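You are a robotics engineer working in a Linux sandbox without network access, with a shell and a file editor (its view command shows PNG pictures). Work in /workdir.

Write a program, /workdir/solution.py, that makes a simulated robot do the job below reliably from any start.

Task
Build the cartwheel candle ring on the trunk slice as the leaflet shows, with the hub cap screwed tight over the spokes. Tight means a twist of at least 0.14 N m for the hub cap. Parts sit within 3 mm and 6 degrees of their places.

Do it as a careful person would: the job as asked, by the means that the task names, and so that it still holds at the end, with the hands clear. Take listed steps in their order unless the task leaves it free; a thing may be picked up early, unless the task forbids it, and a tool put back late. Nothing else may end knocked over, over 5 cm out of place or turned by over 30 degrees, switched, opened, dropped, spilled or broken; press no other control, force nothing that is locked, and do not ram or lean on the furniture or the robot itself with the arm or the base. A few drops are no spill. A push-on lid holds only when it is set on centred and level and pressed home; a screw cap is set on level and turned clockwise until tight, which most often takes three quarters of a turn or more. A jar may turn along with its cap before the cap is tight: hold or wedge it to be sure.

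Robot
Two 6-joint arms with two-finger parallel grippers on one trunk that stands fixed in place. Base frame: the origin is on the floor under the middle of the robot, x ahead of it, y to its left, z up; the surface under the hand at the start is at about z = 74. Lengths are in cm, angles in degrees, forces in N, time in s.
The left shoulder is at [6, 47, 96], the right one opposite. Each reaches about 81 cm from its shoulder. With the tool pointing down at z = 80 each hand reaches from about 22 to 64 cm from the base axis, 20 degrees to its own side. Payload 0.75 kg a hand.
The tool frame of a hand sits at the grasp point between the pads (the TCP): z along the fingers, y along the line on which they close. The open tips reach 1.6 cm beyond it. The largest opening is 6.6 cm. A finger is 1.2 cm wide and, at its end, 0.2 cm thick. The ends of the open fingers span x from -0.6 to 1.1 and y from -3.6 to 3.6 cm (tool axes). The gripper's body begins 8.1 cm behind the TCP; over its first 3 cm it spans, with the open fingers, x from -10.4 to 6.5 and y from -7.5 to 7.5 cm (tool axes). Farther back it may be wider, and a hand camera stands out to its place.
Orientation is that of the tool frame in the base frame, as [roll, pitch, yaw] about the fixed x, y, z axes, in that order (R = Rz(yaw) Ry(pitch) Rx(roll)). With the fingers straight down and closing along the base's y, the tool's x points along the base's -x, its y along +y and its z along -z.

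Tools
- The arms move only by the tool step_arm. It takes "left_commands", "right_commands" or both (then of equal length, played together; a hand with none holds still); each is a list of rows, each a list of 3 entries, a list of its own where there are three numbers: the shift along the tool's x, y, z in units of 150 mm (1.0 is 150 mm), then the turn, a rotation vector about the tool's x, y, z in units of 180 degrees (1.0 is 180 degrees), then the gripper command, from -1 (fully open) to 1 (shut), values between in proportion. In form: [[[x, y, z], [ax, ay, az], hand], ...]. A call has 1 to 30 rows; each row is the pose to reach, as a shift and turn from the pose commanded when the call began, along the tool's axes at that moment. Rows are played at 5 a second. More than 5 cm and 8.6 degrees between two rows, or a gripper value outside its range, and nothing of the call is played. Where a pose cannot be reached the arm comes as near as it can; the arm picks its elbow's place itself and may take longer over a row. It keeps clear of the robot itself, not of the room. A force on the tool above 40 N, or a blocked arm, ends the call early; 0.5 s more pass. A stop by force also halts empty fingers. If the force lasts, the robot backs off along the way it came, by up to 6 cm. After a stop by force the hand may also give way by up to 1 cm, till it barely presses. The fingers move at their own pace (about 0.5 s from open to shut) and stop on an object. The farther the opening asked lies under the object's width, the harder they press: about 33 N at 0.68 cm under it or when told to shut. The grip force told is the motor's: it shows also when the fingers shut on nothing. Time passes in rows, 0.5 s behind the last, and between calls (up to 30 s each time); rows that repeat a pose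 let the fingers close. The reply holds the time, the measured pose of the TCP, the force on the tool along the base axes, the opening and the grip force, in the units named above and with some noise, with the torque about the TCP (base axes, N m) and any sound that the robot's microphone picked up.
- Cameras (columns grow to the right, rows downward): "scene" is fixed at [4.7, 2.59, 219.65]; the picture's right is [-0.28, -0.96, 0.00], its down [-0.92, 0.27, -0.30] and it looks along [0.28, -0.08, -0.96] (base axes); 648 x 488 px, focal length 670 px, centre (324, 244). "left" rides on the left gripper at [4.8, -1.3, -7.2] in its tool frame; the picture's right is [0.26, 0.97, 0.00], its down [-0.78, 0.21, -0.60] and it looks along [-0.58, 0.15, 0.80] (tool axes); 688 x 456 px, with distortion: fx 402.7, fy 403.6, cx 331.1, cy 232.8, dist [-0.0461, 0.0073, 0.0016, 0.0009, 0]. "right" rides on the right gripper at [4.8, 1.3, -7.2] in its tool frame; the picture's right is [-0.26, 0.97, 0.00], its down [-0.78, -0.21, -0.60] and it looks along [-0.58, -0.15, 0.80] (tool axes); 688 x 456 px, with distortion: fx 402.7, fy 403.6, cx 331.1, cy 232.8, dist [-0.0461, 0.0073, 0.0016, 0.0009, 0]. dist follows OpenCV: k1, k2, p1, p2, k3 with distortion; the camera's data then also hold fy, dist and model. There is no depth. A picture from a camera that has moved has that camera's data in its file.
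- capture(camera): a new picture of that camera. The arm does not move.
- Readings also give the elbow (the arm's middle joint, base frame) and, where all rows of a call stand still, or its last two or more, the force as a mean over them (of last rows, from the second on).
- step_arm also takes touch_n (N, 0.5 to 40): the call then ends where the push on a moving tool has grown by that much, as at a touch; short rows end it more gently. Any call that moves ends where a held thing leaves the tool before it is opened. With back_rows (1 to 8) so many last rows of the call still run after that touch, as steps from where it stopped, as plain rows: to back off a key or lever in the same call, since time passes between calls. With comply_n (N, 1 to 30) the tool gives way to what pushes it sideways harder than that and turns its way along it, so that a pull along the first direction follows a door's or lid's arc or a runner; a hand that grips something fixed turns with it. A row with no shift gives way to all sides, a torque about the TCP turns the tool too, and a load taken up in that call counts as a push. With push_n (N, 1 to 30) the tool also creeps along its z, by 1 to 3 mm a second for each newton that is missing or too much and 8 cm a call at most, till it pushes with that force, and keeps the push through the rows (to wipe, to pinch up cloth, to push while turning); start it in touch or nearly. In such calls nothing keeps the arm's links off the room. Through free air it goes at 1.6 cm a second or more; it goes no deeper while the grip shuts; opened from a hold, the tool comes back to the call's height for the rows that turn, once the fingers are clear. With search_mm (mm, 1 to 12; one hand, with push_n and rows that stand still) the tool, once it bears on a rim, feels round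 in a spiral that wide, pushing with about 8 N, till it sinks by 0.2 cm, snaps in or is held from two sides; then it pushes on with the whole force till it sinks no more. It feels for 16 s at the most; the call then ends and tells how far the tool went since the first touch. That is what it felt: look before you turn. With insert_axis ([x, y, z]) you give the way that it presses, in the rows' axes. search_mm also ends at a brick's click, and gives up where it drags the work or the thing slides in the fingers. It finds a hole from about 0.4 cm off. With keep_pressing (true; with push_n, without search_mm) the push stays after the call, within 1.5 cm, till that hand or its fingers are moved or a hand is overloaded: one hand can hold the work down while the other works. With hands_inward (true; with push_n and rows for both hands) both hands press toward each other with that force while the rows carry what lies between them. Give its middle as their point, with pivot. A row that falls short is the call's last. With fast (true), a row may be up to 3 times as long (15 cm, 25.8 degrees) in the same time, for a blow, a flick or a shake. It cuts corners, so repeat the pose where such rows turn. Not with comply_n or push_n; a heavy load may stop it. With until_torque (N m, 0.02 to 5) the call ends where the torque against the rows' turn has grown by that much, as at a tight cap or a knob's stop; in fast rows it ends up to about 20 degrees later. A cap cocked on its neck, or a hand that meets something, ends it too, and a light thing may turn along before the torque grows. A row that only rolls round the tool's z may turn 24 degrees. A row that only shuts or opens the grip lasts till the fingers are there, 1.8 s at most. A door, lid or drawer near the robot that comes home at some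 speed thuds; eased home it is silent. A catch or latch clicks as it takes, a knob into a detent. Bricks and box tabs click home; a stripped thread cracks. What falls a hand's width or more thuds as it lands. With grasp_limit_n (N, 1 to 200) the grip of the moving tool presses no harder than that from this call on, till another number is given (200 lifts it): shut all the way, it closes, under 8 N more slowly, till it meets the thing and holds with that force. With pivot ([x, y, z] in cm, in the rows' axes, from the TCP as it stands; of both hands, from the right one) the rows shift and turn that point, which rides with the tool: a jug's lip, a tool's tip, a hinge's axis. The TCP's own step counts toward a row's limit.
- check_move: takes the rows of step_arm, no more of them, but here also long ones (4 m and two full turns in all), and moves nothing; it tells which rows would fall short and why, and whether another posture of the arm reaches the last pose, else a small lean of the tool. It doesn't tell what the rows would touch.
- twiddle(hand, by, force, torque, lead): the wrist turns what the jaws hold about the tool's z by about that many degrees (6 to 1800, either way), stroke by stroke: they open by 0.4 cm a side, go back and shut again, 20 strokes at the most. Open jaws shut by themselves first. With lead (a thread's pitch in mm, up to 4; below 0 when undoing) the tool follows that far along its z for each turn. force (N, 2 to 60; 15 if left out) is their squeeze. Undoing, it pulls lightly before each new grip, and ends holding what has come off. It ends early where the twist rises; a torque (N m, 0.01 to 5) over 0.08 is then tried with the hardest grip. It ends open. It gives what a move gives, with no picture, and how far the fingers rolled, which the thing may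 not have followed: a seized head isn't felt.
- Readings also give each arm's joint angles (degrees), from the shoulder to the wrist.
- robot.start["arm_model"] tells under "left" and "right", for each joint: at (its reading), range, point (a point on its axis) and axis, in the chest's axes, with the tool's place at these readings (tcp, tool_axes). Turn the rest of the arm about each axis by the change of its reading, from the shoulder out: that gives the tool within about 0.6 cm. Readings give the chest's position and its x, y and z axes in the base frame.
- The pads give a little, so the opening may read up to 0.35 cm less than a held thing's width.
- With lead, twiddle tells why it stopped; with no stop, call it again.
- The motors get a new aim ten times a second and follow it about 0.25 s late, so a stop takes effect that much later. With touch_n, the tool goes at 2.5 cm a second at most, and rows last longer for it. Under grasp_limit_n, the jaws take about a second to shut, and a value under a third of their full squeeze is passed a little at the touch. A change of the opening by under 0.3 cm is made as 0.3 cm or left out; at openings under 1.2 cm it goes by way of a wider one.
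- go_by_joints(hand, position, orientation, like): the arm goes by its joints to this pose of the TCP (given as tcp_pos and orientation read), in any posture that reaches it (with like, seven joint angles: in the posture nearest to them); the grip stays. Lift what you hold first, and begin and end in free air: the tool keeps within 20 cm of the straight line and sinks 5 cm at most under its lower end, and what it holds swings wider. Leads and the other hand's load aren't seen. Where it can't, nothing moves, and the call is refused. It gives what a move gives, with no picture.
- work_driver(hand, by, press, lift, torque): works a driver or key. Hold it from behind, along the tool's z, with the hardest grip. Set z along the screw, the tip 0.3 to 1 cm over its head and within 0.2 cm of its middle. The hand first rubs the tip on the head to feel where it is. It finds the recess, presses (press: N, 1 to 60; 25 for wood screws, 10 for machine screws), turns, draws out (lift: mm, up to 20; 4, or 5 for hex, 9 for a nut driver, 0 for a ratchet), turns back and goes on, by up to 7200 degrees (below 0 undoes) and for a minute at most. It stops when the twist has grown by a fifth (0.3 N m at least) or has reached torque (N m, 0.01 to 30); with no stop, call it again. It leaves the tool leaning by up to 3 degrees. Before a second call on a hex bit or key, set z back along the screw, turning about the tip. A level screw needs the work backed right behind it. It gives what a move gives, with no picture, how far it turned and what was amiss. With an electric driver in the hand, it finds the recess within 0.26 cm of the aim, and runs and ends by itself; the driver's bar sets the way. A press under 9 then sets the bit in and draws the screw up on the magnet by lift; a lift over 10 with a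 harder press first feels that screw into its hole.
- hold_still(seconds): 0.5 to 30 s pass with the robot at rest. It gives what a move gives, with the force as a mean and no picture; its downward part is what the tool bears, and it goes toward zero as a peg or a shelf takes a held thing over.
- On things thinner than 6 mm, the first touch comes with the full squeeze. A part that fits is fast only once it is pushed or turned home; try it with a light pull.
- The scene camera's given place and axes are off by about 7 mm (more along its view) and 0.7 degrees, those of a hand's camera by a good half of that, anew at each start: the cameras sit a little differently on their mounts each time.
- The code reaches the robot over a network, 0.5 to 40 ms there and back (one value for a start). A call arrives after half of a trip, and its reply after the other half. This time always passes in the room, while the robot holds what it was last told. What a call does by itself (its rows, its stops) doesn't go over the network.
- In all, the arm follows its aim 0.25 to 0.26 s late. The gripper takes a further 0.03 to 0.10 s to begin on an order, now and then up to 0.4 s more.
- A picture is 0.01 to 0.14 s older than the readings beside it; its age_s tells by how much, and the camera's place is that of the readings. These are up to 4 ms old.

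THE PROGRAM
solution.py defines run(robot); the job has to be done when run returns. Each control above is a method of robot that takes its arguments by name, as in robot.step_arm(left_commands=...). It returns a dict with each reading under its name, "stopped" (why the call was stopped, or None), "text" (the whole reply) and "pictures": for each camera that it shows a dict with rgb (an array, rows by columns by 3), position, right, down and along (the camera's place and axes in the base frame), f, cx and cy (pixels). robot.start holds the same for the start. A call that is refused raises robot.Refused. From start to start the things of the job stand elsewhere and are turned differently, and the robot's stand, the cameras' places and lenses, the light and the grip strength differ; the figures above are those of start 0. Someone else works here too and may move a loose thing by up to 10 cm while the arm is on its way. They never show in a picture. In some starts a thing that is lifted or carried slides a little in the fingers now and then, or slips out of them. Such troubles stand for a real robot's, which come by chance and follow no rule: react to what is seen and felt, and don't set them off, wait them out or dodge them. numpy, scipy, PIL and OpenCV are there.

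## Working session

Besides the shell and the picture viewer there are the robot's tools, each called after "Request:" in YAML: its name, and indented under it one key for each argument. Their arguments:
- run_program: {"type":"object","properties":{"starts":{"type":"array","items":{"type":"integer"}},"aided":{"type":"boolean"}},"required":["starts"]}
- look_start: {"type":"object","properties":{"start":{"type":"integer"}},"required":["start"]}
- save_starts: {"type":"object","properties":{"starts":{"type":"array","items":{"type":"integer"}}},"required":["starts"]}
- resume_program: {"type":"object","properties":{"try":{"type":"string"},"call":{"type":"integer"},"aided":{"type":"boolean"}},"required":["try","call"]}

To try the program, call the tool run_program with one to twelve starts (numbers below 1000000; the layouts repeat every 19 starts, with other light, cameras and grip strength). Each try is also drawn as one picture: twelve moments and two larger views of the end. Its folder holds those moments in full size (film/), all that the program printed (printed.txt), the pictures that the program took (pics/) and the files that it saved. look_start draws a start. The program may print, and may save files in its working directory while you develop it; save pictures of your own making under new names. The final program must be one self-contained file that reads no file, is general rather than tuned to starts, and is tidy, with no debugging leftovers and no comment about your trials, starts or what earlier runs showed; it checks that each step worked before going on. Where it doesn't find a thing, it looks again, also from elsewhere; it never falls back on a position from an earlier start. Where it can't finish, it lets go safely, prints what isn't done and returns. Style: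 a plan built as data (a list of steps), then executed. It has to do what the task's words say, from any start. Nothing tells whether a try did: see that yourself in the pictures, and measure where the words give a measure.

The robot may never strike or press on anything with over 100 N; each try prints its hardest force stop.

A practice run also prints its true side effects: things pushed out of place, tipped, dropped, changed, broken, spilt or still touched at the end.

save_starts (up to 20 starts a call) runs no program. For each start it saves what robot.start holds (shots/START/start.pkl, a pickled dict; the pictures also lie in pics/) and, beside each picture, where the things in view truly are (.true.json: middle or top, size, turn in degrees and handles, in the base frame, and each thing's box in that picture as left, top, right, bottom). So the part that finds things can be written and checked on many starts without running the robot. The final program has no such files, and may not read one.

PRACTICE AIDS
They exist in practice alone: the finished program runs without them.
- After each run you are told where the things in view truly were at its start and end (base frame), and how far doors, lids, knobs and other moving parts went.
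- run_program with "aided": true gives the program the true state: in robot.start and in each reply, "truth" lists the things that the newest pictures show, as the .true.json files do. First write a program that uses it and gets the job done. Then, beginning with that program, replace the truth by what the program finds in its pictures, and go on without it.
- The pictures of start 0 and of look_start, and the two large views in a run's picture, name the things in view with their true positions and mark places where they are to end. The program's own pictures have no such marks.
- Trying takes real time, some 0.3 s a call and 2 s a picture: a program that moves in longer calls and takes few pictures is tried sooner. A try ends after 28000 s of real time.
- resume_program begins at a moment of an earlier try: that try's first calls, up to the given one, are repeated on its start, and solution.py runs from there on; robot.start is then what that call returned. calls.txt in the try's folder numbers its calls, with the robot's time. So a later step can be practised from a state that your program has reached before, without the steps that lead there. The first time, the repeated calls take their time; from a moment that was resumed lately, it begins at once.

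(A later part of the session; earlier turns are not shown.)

View /workdir/tmp/sc2.png

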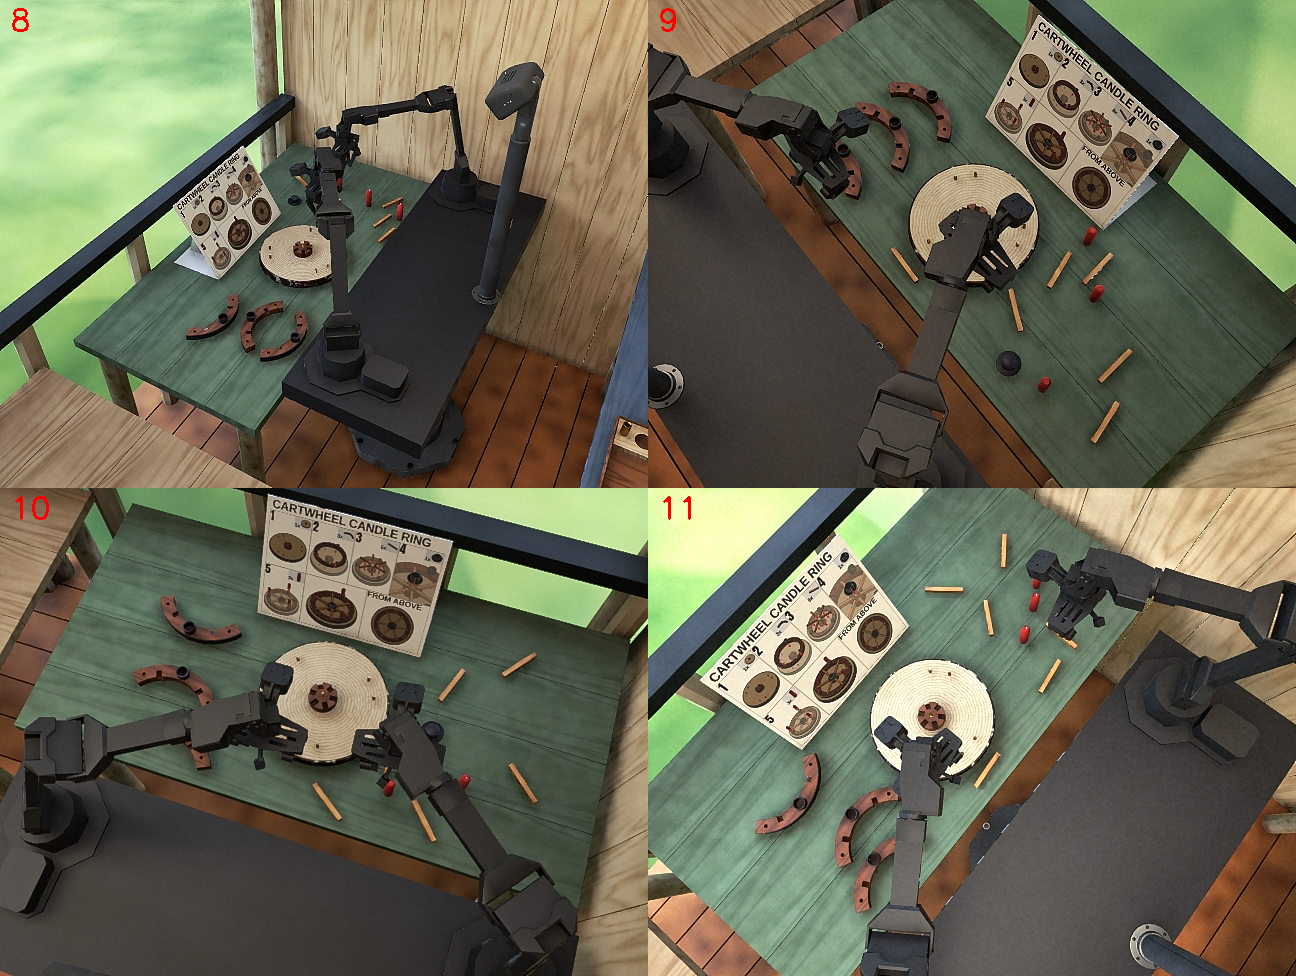

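View /workdir/tmp/sc3.png

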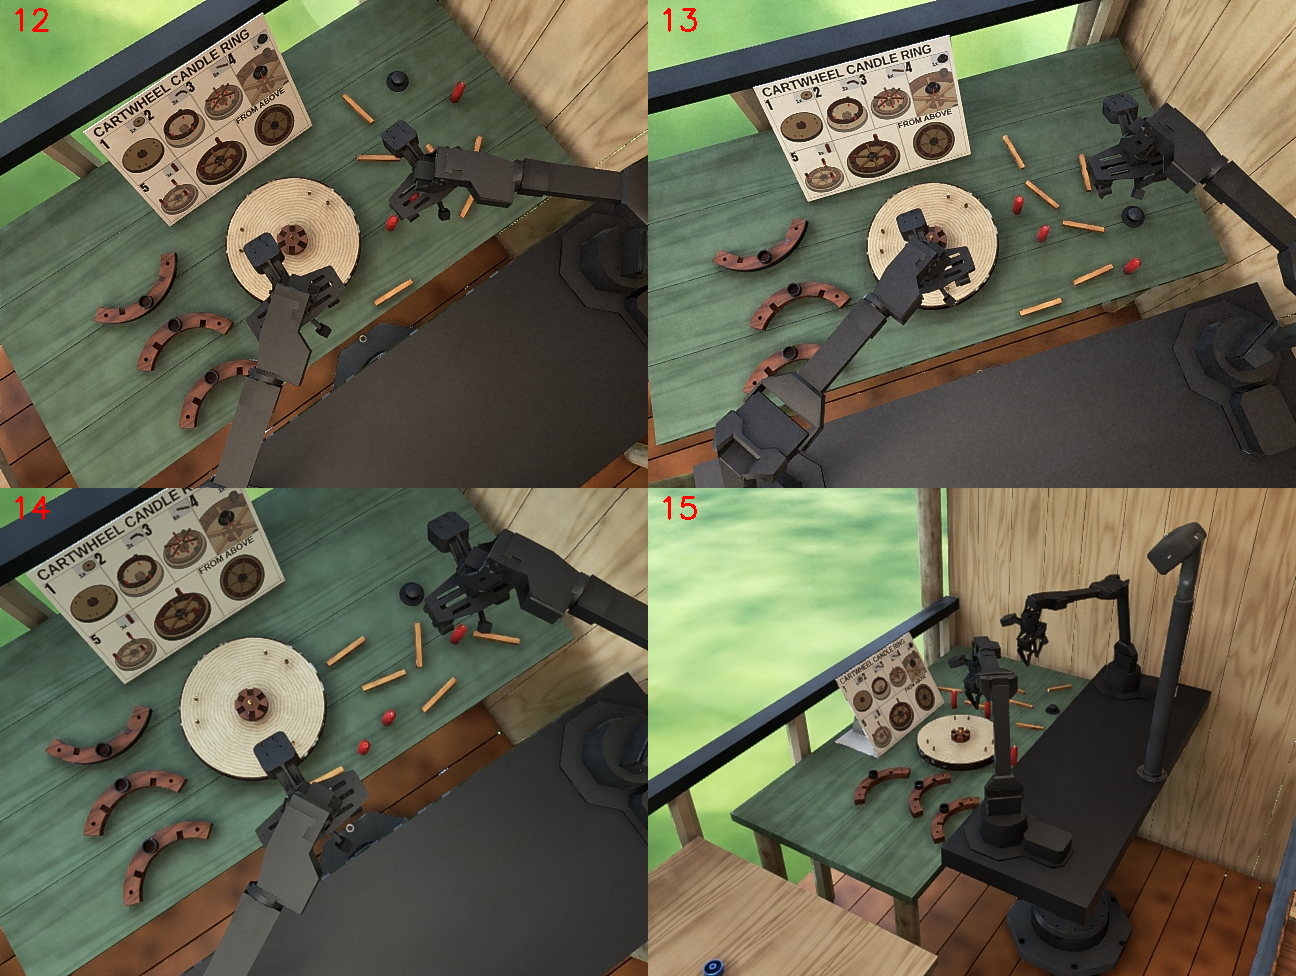

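View /workdir/tmp/sc4.png

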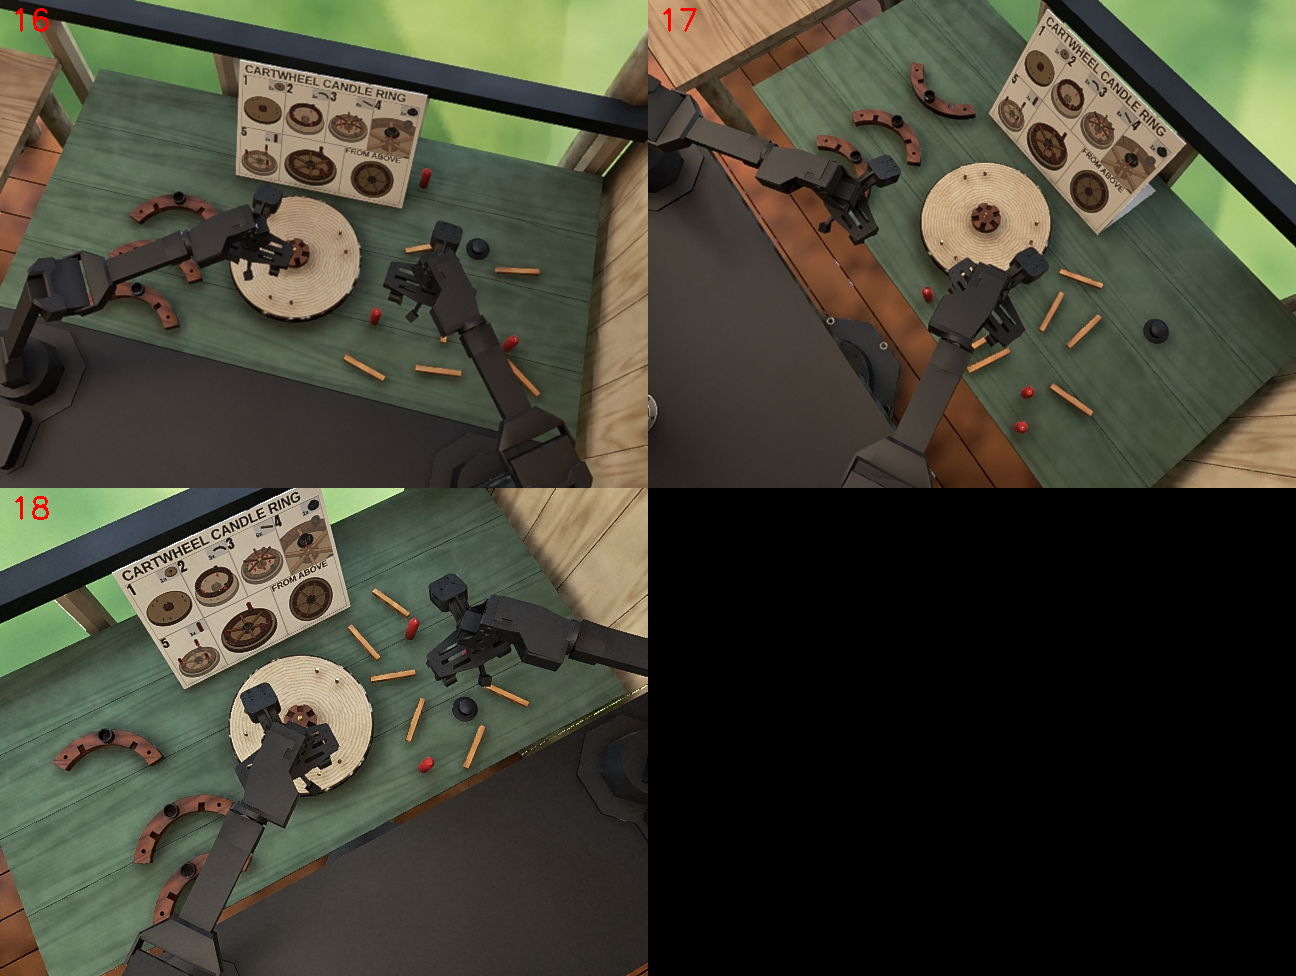

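```bash
cd /workdir; cat > solution.py <<'EOF'
import numpy as np, pickle, time, os, sys
from scipy.spatial.transform import Rotation as Rot
LOG=[]
def pose(r,h):
    return np.array(r[h+'_tcp_pos']), Rot.from_euler('xyz',r[h+'_orientation'],degrees=True).as_matrix()
def down(yaw,tilt=0):
    return Rot.from_euler('z',yaw,degrees=True).as_matrix()@np.diag([-1.,1,-1])@Rot.from_euler('y',tilt,degrees=True).as_matrix()
def run(robot):
    print(os.getcwd(), sys.version, [a for a in dir(robot) if not a.startswith('_')])
    st={'r':robot.start}
    def go(h,p,R,g=-1,hold=0):
        p0,R0=pose(st['r'],h)
        d=R0.T@(np.array(p)-p0); w=Rot.from_matrix(R0.T@R).as_rotvec(degrees=True)
        n=int(max(1,np.ceil(np.linalg.norm(d)/3),np.ceil(np.linalg.norm(w)/7)))
        rows=[[list(d*k/n/15),list(w*k/n/180),g] for k in range(1,n+1)]
        rows+=[rows[-1]]*hold
        t=time.time()
        r=robot.step_arm(**{h+'_commands':rows}); st['r']=r
        p1,R1=pose(r,h)
        print(h,n,'t',r['t'],'err',np.round(p1-p,2),np.round(Rot.from_matrix(R1@R.T).as_rotvec(degrees=True),1),'F',r[h+'_contact_force'],list(r.get('pictures',{})),r['stopped'],round(time.time()-t,2))
        return r
    def cap(c,tag):
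        t=time.time()
        r=robot.capture(camera=c)
        LOG.append((tag,c,r,st['r']))
        print('cap',tag,round(time.time()-t,2))
        return r
    r=go('left',[35,25,100],down(0))
    print(r['text']); print({k:v for k,v in r.items() if k not in('pictures','text','truth')})
    r=cap('scene','scene'); print(r['text'],list(r))
    for tag,h,p,R in [('slice_top','left',[46,-2,96],down(0,35)),('slice_a','left',[40,-5,90],down(0)),('slice_b','left',[44,0,88],down(-90)),
                    ('slice_c','left',[46,-4,86],down(0,35)),('pins','left',[55,1,82],down(0,20)),('up','left',[45,10,95],down(0)),
                    ('rim_top','left',[58,25,90],down(0,35)),('rim_a','left',[55,25,83],down(0)),('rim_b','left',[57,25,83],down(-90)),('rim_c','left',[57,25,83],down(90)),('up','left',[40,30,100],down(0)),
                    ('spoke','right',[48,-35,85],down(0)),('cap','right',[66,-37,82],down(0)),('cap2','right',[62,-37,80],down(0,-15)),('candle','right',[54,-28,86],down(0)),('slice_r','right',[42,-6,90],down(0)),('leaf','right',[50,-8,95],down(0,-20))]:
        go(h,p,R); go(h,p,R); go(h,p,R); cap(h,tag)
    pickle.dump(LOG,open('log.pkl','wb'))
EOF
```

```text
(no output)
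```

Request:
run_program:
  starts: [0]
  aided: true

```text
start 0: the program ran to its end; ended at 62 s after 70 calls; force stops 0; side effects: none; picture: runs/002_start0/film.png
truly, at the start (base frame, cm): trunk slice middle [44.0, -5.4, 77.5], turned 1.0 degrees; rim piece middle [28.2, 26.9, 76.0], turned -4.0 degrees; red candle middle [50.1, -55.9, 77.6], turned -132.0 degrees; rim piece middle [39.5, 25.2, 76.0], turned 0.0 degrees; red candle middle [39.6, -50.1, 77.6], turned -131.0 degrees; rim piece middle [54.8, 24.3, 76.0], turned 11.0 degrees; red candle middle [55.0, -26.7, 77.6], turned -114.0 degrees; wheel spoke middle [25.6, -27.0, 74.6], turned -175.0 degrees; wheel spoke middle [42.2, -30.7, 74.6], turned 91.0 degrees; wheel spoke middle [35.1, -36.8, 74.6], turned -110.0 degrees; wheel spoke middle [48.6, -34.7, 74.6], turned -112.0 degrees; wheel spoke middle [27.2, -39.5, 74.6], turned 55.0 degrees; wheel spoke middle [63.7, -47.2, 74.6], turned -1.0 degrees; hub cap middle [67.6, -37.3, 75.3], turned 157.0 degrees
truly, at the end (base frame, cm): trunk slice middle [44.0, -5.4, 77.5], turned 1.0 degrees; rim piece middle [28.2, 26.9, 76.0], turned -4.0 degrees; red candle middle [50.1, -55.9, 77.6], turned -132.0 degrees; rim piece middle [39.5, 25.2, 76.0], turned 0.0 degrees; red candle middle [39.6, -50.1, 77.6], turned -131.0 degrees; rim piece middle [54.8, 24.3, 76.0], turned 11.0 degrees; red candle middle [55.0, -26.7, 77.6], turned -114.0 degrees; wheel spoke middle [25.6, -27.0, 74.6], turned -175.0 degrees; wheel spoke middle [42.2, -30.7, 74.6], turned 91.0 degrees; wheel spoke middle [48.6, -34.7, 74.6], turned -112.0 degrees; wheel spoke middle [63.7, -47.2, 74.6], turned -1.0 degrees; hub cap middle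 [67.6, -37.3, 75.3], turned 157.0 degrees; leaflet middle [73.2, -0.8, 87.3], turned -88.0 degrees
a 0.51
left 13 t 28.0 err [ 0.37 -0.45  1.51] [-0.8 -1.7  0.4] F [-4.3, 2.3, 0.8] [] None 1.46
left 1 t 28.8 err [ 0.27 -0.02  0.53] [-0.3 -0.7 -0.3] F [-3.1, 1.2, 1.6] [] None 0.35
left 1 t 29.5 err [-0.03  0.09  0.01] [ 0. -0. -0.] F [2.7, -1.0, 4.3] [] None 0.49
cap rim_b 0.66
left 26 t 35.3 err [-0.12  0.03 -0.53] [ 0.2  0.6 -0.1] F [9.6, -3.6, 1.6] [] None 2.59
left 1 t 36.1 err [-0.15  0.07 -0.56] [0.3 0.6 0.3] F [10.8, -4.9, -0.8] [] None 0.54
left 1 t 36.8 err [-0.15  0.04 -0.55] [0.3 0.7 0. ] F [-6.9, 2.7, -4.5] [] None 0.37
cap rim_c 0.53
left 13 t 40.0 err [0.18 0.23 0.33] [-0.6 -1.4  0.3] F [10.1, -4.8, 0.1] [] None 1.52
left 1 t 40.8 err [-0.31  0.07  0.32] [-0.2 -0.5 -0.5] F [-1.5, 1.0, -1.9] [] None 0.37
left 1 t 41.5 err [-0.23 -0.01 -0.06] [ 0.3  0.4 -0.1] F [-8.8, 4.5, -4.7] [] None 0.51
cap up 1.06
right 8 t 43.7 err [0.23 0.18 0.42] [ 0.1 -0.6 -0.1] F [2.1, 0.0, 3.8] [] None 1.02
right 1 t 44.5 err [0.01 0.1  0.  ] [-0.  -0.2 -0.1] F [1.9, 0.7, 4.1] [] None 0.38
right 1 t 45.3 err [-0.19  0.04 -0.28] [-0.2  0.5  0.4] F [-4.2, -1.2, 1.1] [] None 0.41
cap spoke 0.55
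right 7 t 47.4 err [-0.75 -0.26 -0.2 ] [ 0.1  0.6 -0.3] F [-9.2, -1.6, 2.0] [] None 0.97
right 1 t 48.1 err [-0.56 -0.28 -0.07] [ 0.1  0.1 -0.3] F [-8.6, -1.1, 2.1] [] None 0.53
right 1 t 48.9 err [-0.55 -0.3  -0.06] [ 0.   0.1 -0.2] F [-6.9, -0.8, 2.8] [] None 0.36
cap cap 0.47
right 3 t 50.3 err [-0.2   0.04 -1.34] [0.1 0.9 0.2] F [17.6, 2.9, -5.4] [] None 0.7
right 1 t 51.2 err [0.01 0.04 0.05] [-0.3 -0.1  0. ] F [15.6, 2.9, -5.7] [] None 0.42
right 1 t 51.9 err [-0.08  0.14  0.12] [ 0.1 -0.1 -0.1] F [17.6, 3.5, -4.5] [] None 0.36
cap cap2 0.54
right 5 t 53.5 err [-0.24 -0.09 -0.6 ] [-0.8  0.1  0.1] F [-0.5, 0.3, -7.1] [] None 0.72
right 1 t 54.3 err [-0.05  0.08  0.04] [-0.1  0.1  0.1] F [0.5, 0.2, -7.0] [] None 0.56
right 1 t 55.0 err [ 0.05 -0.01  0.09] [-0.   0.1  0.1] F [6.3, 2.5, -5.4] [] None 0.39
cap candle 0.54
right 9 t 57.4 err [ 0.14 -0.2   1.32] [ 0.5 -1.6  0.4] F [-12.5, -13.9, -2.4] [] None 1.11
right 1 t 58.3 err [0.1  0.04 0.07] [ 0.1 -0.4 -0.4] F [-12.2, -14.5, -2.0] [] None 0.41
right 1 t 59.0 err [0.09 0.1  0.  ] [ 0.1 -0.  -0.5] F [-11.3, -12.3, -0.6] [] None 0.37
cap slice_r 0.71
right 4 t 60.4 err [-0.2  -0.16 -1.97] [-1.7  2.   0. ] F [0.3, 0.3, -5.6] [] None 0.63
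right 1 t 61.2 err [0.17 0.11 0.34] [ 0.5 -0.4  0.2] F [9.7, 10.3, -0.3] [] None 0.36
right 1 t 61.9 err [ 0.13 -0.06  0.14] [ 0.2 -0.5  0.1] F [17.3, 18.1, 1.9] [] None 0.37
cap leaf 0.55
```

```bash
cd /workdir; ls runs/002_start0 runs/002_start0/*/ | head -80; head -c 4500 runs/002_start0/printed.txt; head -8 runs/002_start0/calls.txt | cut -c1-300
```

```text
runs/002_start0:
calls.txt
film
film.png
log.pkl
pics
printed.txt
solution.py

runs/002_start0/film/:
00_0s.png
01_2s.png
02_7s.png
03_13s.png
04_18s.png
05_23s.png
06_35s.png
07_41s.png
08_47s.png
09_54s.png
10_59s.png
11_62s.png

runs/002_start0/pics/:
000_left.json
000_left.png
000_right.json
000_right.png
000_scene.json
000_scene.png
002_scene.json
002_scene.png
006_left.json
006_left.png
011_left.json
011_left.png
015_left.json
015_left.png
020_left.json
020_left.png
024_left.json
024_left.png
029_left.json
029_left.png
033_left.json
033_left.png
038_left.json
038_left.png
043_left.json
043_left.png
048_left.json
048_left.png
053_left.json
053_left.png
057_right.json
057_right.png
062_right.json
062_right.png
066_right.json
066_right.png
071_right.json
071_right.png
076_right.json
076_right.png
080_right.json
080_right.png
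/workdir/runs/002_start0 3.13.15 (main, Aug  5 2026, 12:25:43) [GCC 15.3.0] ['Refused', 'start']
left 9 t 2.4 err [-0.02 -0.24 -0.44] [0.1 0.6 0.1] F [9.8, -6.1, 2.0] [] None 1.1
t: 2.4
left_tcp_pos: [34.98, 24.76, 99.56]
left_orientation: [179.9, -0.6, -179.9]
left_contact_force: [9.8, -6.1, 2.0]
left_torque: [0.26, 0.19, -0.02]
left_gripper_width: 6.6
left_grip_force: 0.0
left_joint angles: [37.3, 2.7, 0.0, 99.1, 0.3, 78.8, 37.3]
left_elbow: [11.91, 42.48, 125.7]
right_tcp_pos: [44.94, -40.02, 105.43]
right_orientation: [-179.7, -0.9, -179.9]
right_contact_force: [3.0, -0.8, 1.3]
right_torque: [-0.04, 0.07, 0.0]
right_gripper_width: 6.6
right_grip_force: 0.1
right_joint angles: [10.2, 7.6, 0.0, 81.5, -0.1, 91.8, 10.1]
right_elbow: [15.7, -45.21, 124.91]
left joints allow a turn about the tool's z of: [210.0, -130.0]
chest position: [-0.0, 0.0, 95.99]
chest axes: [[1.0, 0.0, 0.0], [0.0, 1.0, 0.0], [0.0, 0.0, 1.0]]
{'stopped': None, 't': 2.4, 'left_tcp_pos': [34.98, 24.76, 99.56], 'left_orientation': [179.9, -0.6, -179.9], 'left_contact_force': [9.8, -6.1, 2.0], 'left_torque': [0.26, 0.19, -0.02], 'left_gripper_width': 6.6, 'left_grip_force': 0.0, 'left_joint angles': [37.3, 2.7, 0.0, 99.1, 0.3, 78.8, 37.3], 'left_elbow': [11.91, 42.48, 125.7], 'right_tcp_pos': [44.94, -40.02, 105.43], 'right_orientation': [-179.7, -0.9, -179.9], 'right_contact_force': [3.0, -0.8, 1.3], 'right_torque': [-0.04, 0.07, 0.0], 'right_gripper_width': 6.6, 'right_grip_force': 0.1, 'right_joint angles': [10.2, 7.6, 0.0, 81.5, -0.1, 91.8, 10.1], 'right_elbow': [15.7, -45.21, 124.91], "left joints allow a turn about the tool's z of": [210.0, -130.0], 'chest position': [-0.0, 0.0, 95.99], 'chest axes': [[1.0, 0.0, 0.0], [0.0, 1.0, 0.0], [0.0, 0.0, 1.0]]}
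cap scene 0.47
taken ['stopped', 'text', 'taken', 'truth', 'pictures']
left 10 t 4.2 err [-4.22 11.48  1.64] [  0.1 -14.1   0.3] F [-8.9, 6.2, -2.1] [] None 0.83
left 5 t 5.0 err [-4.07 11.3   0.93] [  0.1 -14.   -0. ] F [8.1, -6.8, -1.9] [] None 0.35
left 5 t 5.8 err [-4.08 11.29  0.95] [  0.1 -14.   -0. ] F [8.0, -6.5, -1.5] [] None 0.36
cap slice_top 0.57
left 6 t 6.7 err [ 1.12 11.78  6.83] [-0.8 16.7 -0.2] F [-4.4, 3.1, 0.4] [] None 0.49
left 5 t 7.5 err [ 0.57 10.6   4.25] [ 1.3 16.2 -0.2] F [2.7, -3.0, -3.5] [] None 0.37
left 4 t 8.2 err [0.71 9.88 3.87] [ 0.8 14.5  0.2] F [6.7, -6.7, -2.6] [] None 0.5
cap slice_a 0.49
left 14 t 9.2 err [-3.21  4.57  5.93] [ 9.9  9.9 83.2] F [2.0, -3.6, -2.4] [] None 0.5
left 13 t 10.2 err [-2.97  4.39  6.54] [ 7.9  9.  76.8] F [-3.8, 4.9, 1.3] [] None 0.49
left 12 t 11.1 err [-2.96  4.34  5.64] [ 8.1  8.3 70.5] F [-3.4, 3.7, 1.5] [] None 0.51
cap slice_b 0.5
left 5 t 11.9 err [-4.93  8.31  7.76] [ -6.1 -24.  -18.4] F [-2.8, 3.2, 1.3] [] None 0.36
left 5 t 12.7 err [-5.05  8.41  6.08] [ -4.9 -22.4 -18.5] F [3.3, -4.0, -4.6] [] None 0.35
left 5 t 13.4 err [-4.95  8.28  6.42] [ -5.4 -23.  -18.3] F [4.1, -3.7, -2.9] [] None 0.46
cap slice_c 0.47
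left 6 t 14.2 err [-14.01   3.3   10.24] [ -2.9  -8.  -18.7] F [8.7, -8.7, -2.0] [] None 0.38
left 6 t 15.0 err [-13.98   3.27  10.4 ] [ -3.   -8.  -18.8] F [4.7, -6.3, -0.6] [] None 0.35
left 6 t 15.7 err [-13.92   3.32  10.26] [ -3.   -8.  -18.8] F [5.8, -6.8, -1.9] [] None 0.35
cap pins 0.48
left 4 t 17.1 err [-0.17  0.23 -0.49] [-0.   0.7  0. ] F [16.5, -16.1, 1.7] [] None 0.6
left 1 t 18.1 err [-0.07  0.22 -0.12] [ 0.3 -0.1  0.6] F [-0.8, 2.2, -6.1] [] None 0.42
left 1 t 18.8 err [ 0.08 -0.07  0.61] [-0.3 -0.5 -0. ] F [-4.0, 3.5, -3.7] [] None 0.47
cap up 0.51
left 7 t 20.2 err [-7.34 -8.3   3.05] [ -0.3 -19.8  -0.1] F [3.3, -1.2, -1.5] [] None 0.62
left 4 t 20.9 err [-7.39 -8.34  2.26] [ -0.  -19.1  -0.1] F [7.5, -3.9, -3.9] [] None 0.37
left 4 t 21.7 err [-7.27 -8.31  3.61] [ -1.1 -20.4  -0.2] F [-8.3, 4.8, 1.1] [] None 0.38
cap rim_top 0.49
left 5 t 23.3 err [-0.31  0.31 -0.57] [0.1 1.8 0.3] F [3.0, -1.6, -1.2] [] None 0.72
left 1 t 24.1 err [-0.43  0.28 -1.04] [ 0.8  1.2 -0.2] F [2.4, -0.6, -5.5] [] None 0.46
left 1 t 24.8 err [ 0.29 -0.13  0.15] [-0.2 -0.7 -0.1] F [1.3, -0.3, -6.2] [] None 0.35
cap rim_a 0.51
left 13 t 28.0 err [ 0.37 -0.45  1.51] [-0.8 -1.7  0.4] F [-4.3, 2.3, 0.8] [] None 1.46
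left 1 t 28.8 err [ 0.27 -0.02  0.53] [-0.3 -0.7 -0.3] F [-3.1, 1.2, 1.6] [] None 0.35
left 1 t 29.5 err [-0.03  0.09  0.01] [ 0. -0. -0.] F [2.7, -1.0, 4.3] [] None 0.49
cap rim_b 0.66
left 26 t 35.3 err [-0.12  0.03 -0.53] [ 0.2  0.6 -0.1] F [9.6, -3.6, 1.6] [] None 2.59
left 1 t 36.1 err [-0.15  0.07 -0.56] [0.31 2.4 s step_arm
2 2.4 s capture
3 4.2 s step_arm
4 5.0 s step_arm
5 5.8 s step_arm
6 5.8 s capture
7 6.7 s step_arm
8 7.5 s step_arm
```

```bash
cd /workdir; cat > tile.py <<'EOF'
import sys, cv2, numpy as np
def tile(ims,cols=2,scale=1.0):
    ims=[cv2.resize(i,None,fx=scale,fy=scale,interpolation=cv2.INTER_AREA if scale<1 else cv2.INTER_CUBIC) if scale!=1 else i for i in ims]
    h=max(i.shape[0] for i in ims); w=max(i.shape[1] for i in ims)
    rows=(len(ims)+cols-1)//cols
    out=np.zeros((rows*h,cols*w,3),np.uint8)
    for k,i in enumerate(ims):
        if i.ndim==2: i=np.dstack([i]*3)
        out[k//cols*h:k//cols*h+i.shape[0],k%cols*w:k%cols*w+i.shape[1]]=i
    return out
if __name__=='__main__':
    out,cols,scale=sys.argv[1],int(sys.argv[2]),float(sys.argv[3])
    ims=[]
    for f in sys.argv[4:]:
        i=cv2.imread(f); cv2.putText(i,f.split('/')[-1][:-4],(5,20),0,0.6,(0,255,255),2); ims.append(i)
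    cv2.imwrite(out,tile(ims,cols,scale))
EOF
cd runs/002_start0/pics; python3 /workdir/tile.py /workdir/tmp/a.png 2 1 038_left.png 043_left.png 048_left.png 033_left.png;  python3 /workdir/tile.py /workdir/tmp/b.png 2 1 062_right.png 066_right.png 076_right.png 080_right.png
```

```text
(no output)
```

View /workdir/tmp/a.png

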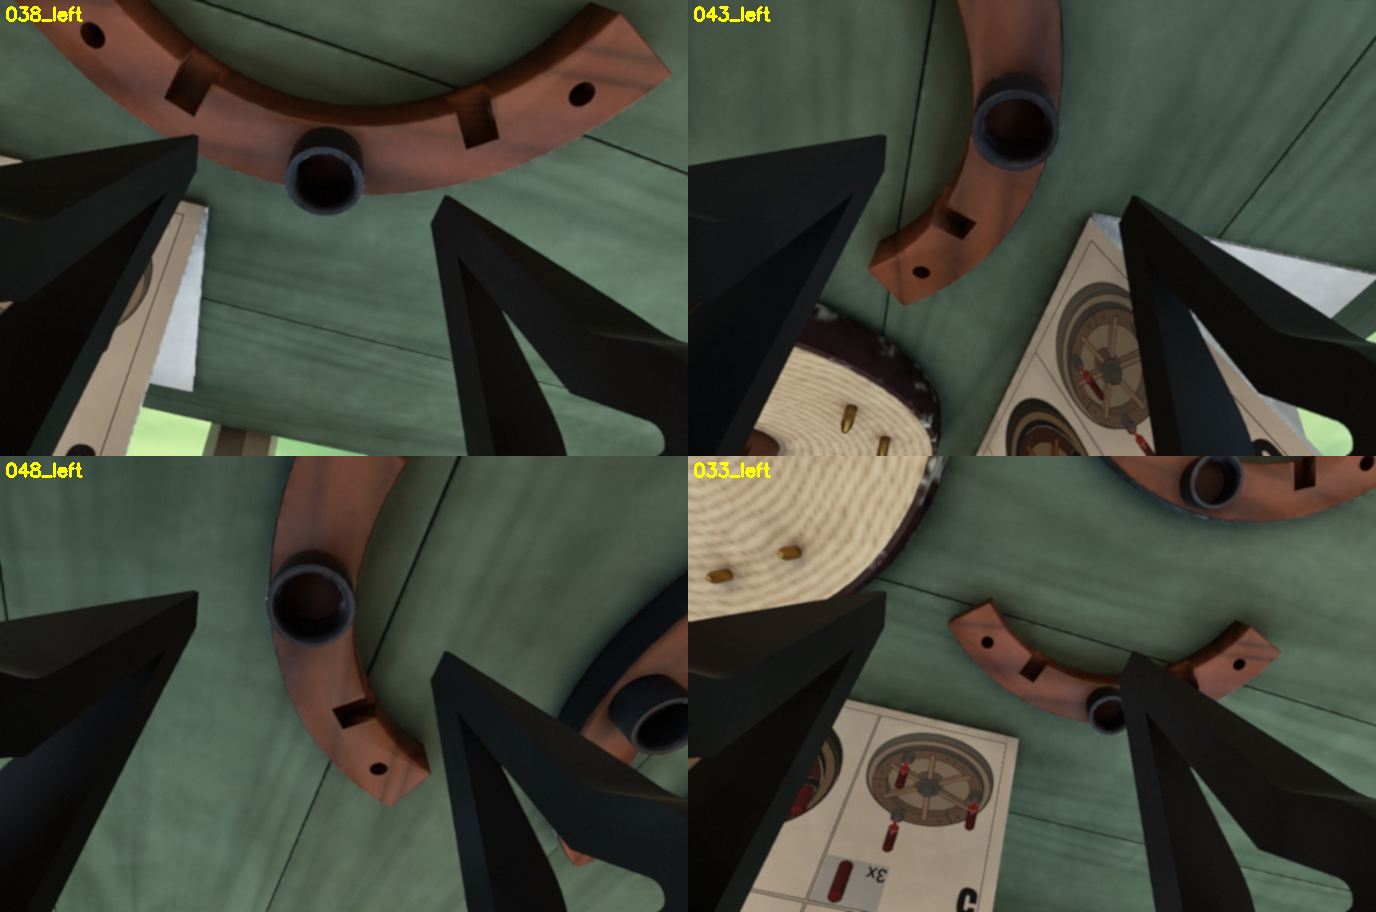

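View /workdir/tmp/b.png

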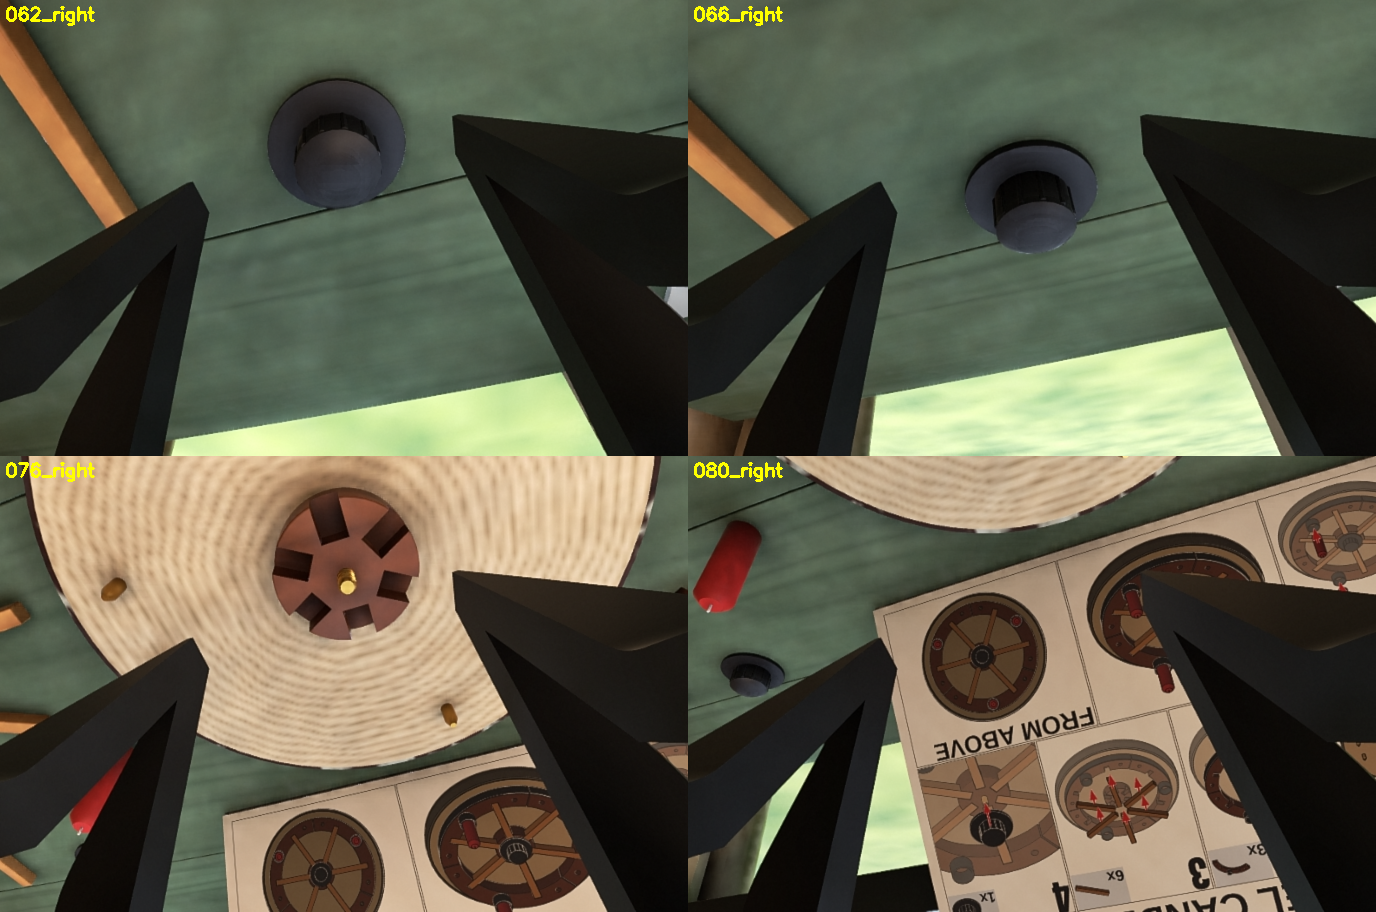

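```bash
cd /workdir; cat > dev.py <<'EOF'
import numpy as np, pickle, json, cv2
from scipy.spatial.transform import Rotation as Rot
from tile import tile
np.set_printoptions(suppress=True,precision=3,linewidth=160)
def K(p): return np.array([[p['f'],0,p['cx']],[0,p.get('fy',p['f']),p['cy']],[0,0,1.]])
def D(p): return np.array(p.get('dist',np.zeros(5)),float)
def Rc(p): return np.array([p['right'],p['down'],p['along']]).T
def ray(p,uv):
    n=cv2.undistortPoints(np.array(uv,float).reshape(-1,1,2),K(p),D(p)).reshape(-1,2)
    return np.c_[n,np.ones(len(n))]@Rc(p).T
def onz(p,uv,z):
    d=ray(p,uv); o=np.array(p['position']); return o+d*((z-o[2])/d[:,2])[:,None]
def truth(s):
    T={}
    for c in ['scene','left','right']:
        for t in json.load(open(f'shots/{s}/pics/000_{c}.true.json'))['things']:
            T[(t['name'],tuple(t['centre']))]=t
    return list(T.values())
def start(s): return pickle.load(open(f'shots/{s}/start.pkl','rb'))
EOF
python3 -c "
from dev import *
p=start(0)['pictures']['left']
P=onz(p,[(314,81),(354,121),(310,267),(270,275),(249,186)],77.5)
c=P[-1]
for q in P: print(q,np.hypot(*(q-c)[:2]),np.degrees(np.arctan2(*(q-c)[1::-1])))
for s in range(19):
    t=[t for t in truth(s) if t['name']=='trunk slice'][0]
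    c=np.array(t['centre'][:2]); y=t['yaw']
    out=''
    for k in range(3):
        a=np.radians(y+60+120*k); q=c+11.7*np.array([np.cos(a),np.sin(a)])
        out+=' | a=%4.0f L%.0f R%.0f'%((np.degrees(a)+180)%360-180,np.linalg.norm(q-[6,47]),np.linalg.norm(q-[6,-47]))
    far=max(np.linalg.norm(np.array(t['centre'][:2])-[6,-47]) for t in truth(s) if t['name'] in('wheel spoke','hub cap','red candle'))
    farl=max(np.linalg.norm(np.array(t['centre'][:2])-[6,47]) for t in truth(s) if t['name'] in('rim piece',))
    print(s,c,'L%.0f R%.0f'%(np.linalg.norm(c-[6,47]),np.linalg.norm(c-[6,-47])),out,'far R %.0f L %.0f'%(far,farl))
"
```

```text
[33.567  0.379 77.5  ] 11.974907733557439 161.02261388800503
[36.094  4.609 77.5  ] 11.974405714245083 137.2717679356455
[53.714  4.59  77.5  ] 11.981131255914896 42.570013831205586
[55.982  0.386 77.5  ] 11.75798392442692 19.378698838785933
[44.891 -3.515 77.5  ] 0.0 0.0
0 [44.  -5.4] L65 R56  | a=  61 L61 R68 | a=-179 L59 R49 | a= -59 L76 R54 far R 62 L 54
1 [44.7  0.2] L61 R61  | a= -35 L72 R63 | a=  85 L53 R71 | a=-155 L59 R51 far R 68 L 59
2 [38.   6.3] L52 R62  | a=-122 L57 R50 | a=  -2 L60 R69 | a= 118 L40 R69 far R 58 L 49
3 [49.3 -9.6] L71 R57  | a= -32 L82 R62 | a=  88 L63 R66 | a=-152 L70 R46 far R 66 L 60
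4 [52.4  5.6] L62 R70  | a= -33 L74 R73 | a=  87 L56 R80 | a=-153 L59 R59 far R 61 L 60
5 [51.1  1.6] L64 R66  | a= -27 L75 R70 | a=  93 L56 R75 | a=-147 L63 R55 far R 66 L 57
6 [38.6  5.6] L53 R62  | a=-121 L58 R50 | a=  -1 L61 R69 | a= 119 L41 R68 far R 62 L 51
7 [41.9 -6.7] L65 R54  | a=  44 L64 R66 | a= 164 L56 R50 | a= -76 L76 R48 far R 63 L 54
8 [44.1  4. ] L57 R64  | a=  65 L54 R75 | a=-175 L51 R57 | a= -55 L69 R61 far R 64 L 46
9 [ 53. -10.] L74 R60  | a= -30 L85 R65 | a=  90 L65 R68 | a=-150 L73 R48 far R 67 L 63
10 [52.3  4.2] L63 R69  | a= -29 L74 R73 | a=  91 L56 R78 | a=-149 L61 R58 far R 71 L 57
11 [ 48. -10.] L71 R56  | a= -30 L82 R61 | a=  90 L62 R64 | a=-150 L70 R45 far R 63 L 59
12 [49.5  4.7] L61 R68  | a= -35 L72 R70 | a=  85 L54 R77 | a=-155 L58 R57 far R 66 L 54
13 [49.4  3.6] L61 R67  | a= -17 L72 R72 | a= 103 L52 R74 | a=-137 L62 R55 far R 66 L 54
14 [54.8  6.2] L64 R72  | a= -28 L75 R76 | a=  92 L56 R81 | a=-148 L61 R61 far R 57 L 61
15 [45.   5.3] L57 R65  | a= -31 L68 R67 | a=  89 L49 R75 | a=-151 L55 R55 far R 66 L 51
16 [47.1  1.9] L61 R64  | a= -31 L72 R67 | a=  89 L53 R73 | a=-151 L59 R53 far R 72 L 48
17 [60.1 -6.6] L76 R68  | a= -25 L87 R74 | a=  95 L68 R74 | a=-145 L75 R56 far R 69 L 68
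18 [46.1  5.3] L58 R66  | a= -26 L69 R69 | a=  94 L49 R75 | a=-146 L57 R55 far R 60 L 54
```

```bash
cd /workdir; cat > kin.py <<'EOF'
import numpy as np
from scipy.spatial.transform import Rotation as Rot
def rz(a):
    c,s=np.cos(np.radians(a)),np.sin(np.radians(a)); return np.array([[c,-s,0],[s,c,0],[0,0,1.]])
def ry(a):
    c,s=np.cos(np.radians(a)),np.sin(np.radians(a)); return np.array([[c,0,s],[0,1.,0],[-s,0,c]])
def rx(a):
    c,s=np.cos(np.radians(a)),np.sin(np.radians(a)); return np.array([[1.,0,0],[0,c,-s],[0,s,c]])
def frame(R=np.eye(3),p=(0,0,0)):
    T=np.eye(4); T[:3,:3]=R; T[:3,3]=p; return T
inv=np.linalg.inv
SH={'left':np.array([6,47,96.]),'right':np.array([6,-47,96.])}
SG={'left':np.array([-1,1,1,-1,1,-1.]),'right':np.ones(6)}
def qread(r,h): return np.delete(np.array(r[h+'_joint angles']),2)*SG[h]
def chain(h,q):
    R1=rz(q[0]); e=SH[h]+R1@ry(q[1])@[6,0,30]; R3=R1@ry(q[1]+q[2]); w=e+30*R3[:,2]
    R4=R3@rz(q[3]); R=R4@ry(q[4])@rz(q[5])
    return frame(R,w+20*R[:,2]),[SH[h],SH[h],e,w,w,w],[R1[:,2],R1[:,1],R1[:,1],R3[:,2],R4[:,1],R[:,2]]
def fk(h,q): return chain(h,q)[0]
def jac(h,q):
    T,P,A=chain(h,q)
    return np.array([np.r_[np.cross(a,T[:3,3]-p),a] for p,a in zip(P,A)]).T
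def ik(h,T):
    w=T[:3,3]-20*T[:3,2]-SH[h]; q1=np.degrees(np.arctan2(w[1],w[0])); r=np.hypot(w[0],w[1]); d=np.linalg.norm(w); L=np.hypot(6,30)
    if d>L+30: return None
    bend=np.degrees(np.arccos((d*d-L*L-900)/(60*L))); off=np.degrees(np.arctan2(6,30))
    q2=np.degrees(np.arctan2(r,w[2])-np.arccos((d*d+L*L-900)/(2*d*L)))-off; q3=bend+off
    M=(rz(q1)@ry(q2+q3)).T@T[:3,:3]
    return np.array([q1,q2,q3,np.degrees(np.arctan2(M[1,2],M[0,2])),np.degrees(np.arccos(M[2,2])),np.degrees(np.arctan2(M[2,1],-M[2,0]))])
def pose(r,h): return frame(Rot.from_euler('xyz',r[h+'_orientation'],degrees=True).as_matrix(),r[h+'_tcp_pos'])
def tool(p,yaw=0,tilt=0): return frame(rz(yaw)@np.diag([-1.,1,-1])@ry(tilt),p)
def qfine(r,h):
    q0=qread(r,h); q=q0.copy(); T=pose(r,h)
    for _ in range(2):
        F,P,A=chain(h,q); J=jac(h,q)*np.pi/180
        Je=np.zeros((3,6))
        for j in range(2): Je[:,j]=np.cross(A[j],P[2]-P[j])*np.pi/180
        M=np.vstack([J[:3]/.015,J[3:]/.001,Je/.02,np.eye(6)/.04])
        b=np.r_[(T[:3,3]-F[:3,3])/.015,Rot.from_matrix(T[:3,:3]@F[:3,:3].T).as_rotvec()/.001,(np.array(r[h+'_elbow'])-P[2])/.02,(q0-q)/.04]
        q=q+np.linalg.lstsq(M,b,rcond=None)[0]
    return q
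EOF
cat kin.py > solution.py; cat >> solution.py <<'EOF'
import pickle
LOG=[]
def run(robot):
    h='right'
    st={'r':robot.start}
    def rows_to(Ts,g):
        out=[]
        for T in Ts:
            D=inv(st['cmd'])@T
            out.append([list(D[:3,3]/15),list(Rot.from_matrix(D[:3,:3]).as_rotvec()/np.pi),g])
        return out
    def goq(q,g=-1,tag='',hold=0,**kw):
        q0=st['q']; n=1
        while True:
            Ts=[fk(h,q0+(q-q0)*k/n) for k in range(n+1)]
            if all(np.linalg.norm((inv(a)@b)[:3,3])<3.5 and Rot.from_matrix((inv(a)@b)[:3,:3]).magnitude()<0.14 for a,b in zip(Ts,Ts[1:])): break
            n+=1
        r=robot.step_arm(**{h+'_commands':rows_to(Ts[1:]+[Ts[-1]]*hold,g)},**kw); st['r']=r; st['q']=q; st['cmd']=Ts[-1]
        LOG.append((tag,h,q,r))
        return r
    def absolute(T):
        r=robot.go_by_joints(hand=h,position=list(T[:3,3]),orientation=list(Rot.from_matrix(T[:3,:3]).as_euler('xyz',degrees=True)))
        st.update(r=r,cmd=T,q=ik(h,T)); LOG.append(('abs',h,st['q'],r)); print(r['text'].split('\n')[0],qread(r,h)-st['q'])
    absolute(tool([48,-25,95],10))
    q0=st['q'].copy()
    for a in list(np.arange(.3,3.1,.3))+list(np.arange(2.7,-3.1,-.3))+list(np.arange(-2.7,0.1,.3)):
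        goq(q0+a*np.array([1,1,-1,1,1,1]),tag='stair')
    for k in range(3):
        r=robot.hold_still(seconds=3); LOG.append(('hold',h,st['q'],r))
    for T in [tool([40,-5,95],0),tool([40,-5,95],120,15),tool([30,-40,90],-60,10),tool([46,-2,90],40,-20),tool([48,-25,95],10)]:
        q=ik(h,T)
        goq(q+3,tag='far+'); goq(q,tag='dn',hold=2); goq(q-3,tag='far-'); goq(q,tag='up',hold=2)
    goq(ik(h,tool([44,-5.4,88],0)),hold=2)
    r=robot.capture(camera=h)
    goq(ik(h,tool([44,-5.4,81.8],0)),hold=2,tag='drag')
    goq(st['q'],g=1,hold=3,tag='drag'); r=robot.capture(camera=h)
    for k in range(1,9):
        goq(ik(h,tool([44-k*1.2,-5.4,81.8],0)),g=1,hold=2,tag='drag')
    r=robot.capture(camera=h)
    goq(st['q'],g=-1,hold=3)
    goq(ik(h,tool([36,-5.4,95],0)),hold=2)
    r=robot.capture(camera='scene')
    pickle.dump(LOG,open('log.pkl','wb'))
EOF
```

```text
(no output)
```

Request:
run_program:
  starts: [0]

```text
start 0: the program ran to its end; ended at 86 s after 81 calls; force stops 0; side effects: none; picture: runs/003_start0/film.png
truly, at the start (base frame, cm): trunk slice middle [44.0, -5.4, 77.5], turned 1.0 degrees; rim piece middle [28.2, 26.9, 76.0], turned -4.0 degrees; red candle middle [50.1, -55.9, 77.6], turned -132.0 degrees; rim piece middle [39.5, 25.2, 76.0], turned 0.0 degrees; red candle middle [39.6, -50.1, 77.6], turned -131.0 degrees; rim piece middle [54.8, 24.3, 76.0], turned 11.0 degrees; red candle middle [55.0, -26.7, 77.6], turned -114.0 degrees; wheel spoke middle [25.6, -27.0, 74.6], turned -175.0 degrees; wheel spoke middle [42.2, -30.7, 74.6], turned 91.0 degrees; wheel spoke middle [35.1, -36.8, 74.6], turned -110.0 degrees; wheel spoke middle [48.6, -34.7, 74.6], turned -112.0 degrees; wheel spoke middle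 [27.2, -39.5, 74.6], turned 55.0 degrees; wheel spoke middle [63.7, -47.2, 74.6], turned -1.0 degrees; hub cap middle [67.6, -37.3, 75.3], turned 157.0 degrees
truly, at the end (base frame, cm): trunk slice middle [44.0, -5.4, 77.5], turned 1.0 degrees; rim piece middle [28.2, 26.9, 76.0], turned -4.0 degrees; red candle middle [50.1, -55.9, 77.6], turned -132.0 degrees; rim piece middle [39.5, 25.2, 76.0], turned 0.0 degrees; red candle middle [39.6, -50.1, 77.6], turned -131.0 degrees; rim piece middle [54.8, 24.3, 76.0], turned 11.0 degrees; red candle middle [55.0, -26.7, 77.6], turned -114.0 degrees; wheel spoke middle [25.6, -27.0, 74.6], turned -175.0 degrees; wheel spoke middle [42.2, -30.7, 74.6], turned 91.0 degrees; wheel spoke middle [35.1, -36.8, 74.6], turned -110.0 degrees; wheel spoke middle [48.6, -34.7, 74.6], turned -112.0 degrees; wheel spoke middle [27.2, -39.5, 74.6], turned 55.0 degrees; wheel spoke middle [63.7, -47.2, 74.6], turned -1.0 degrees; hub cap middle [67.6, -37.3, 75.3], turned 157.0 degrees; leaflet middle [73.2, -0.8, 87.3], turned -88.0 degrees
t: 1.1 [ 0.15402464  0.33682407  0.89443312  0.          0.36874281 -0.14597536]
```

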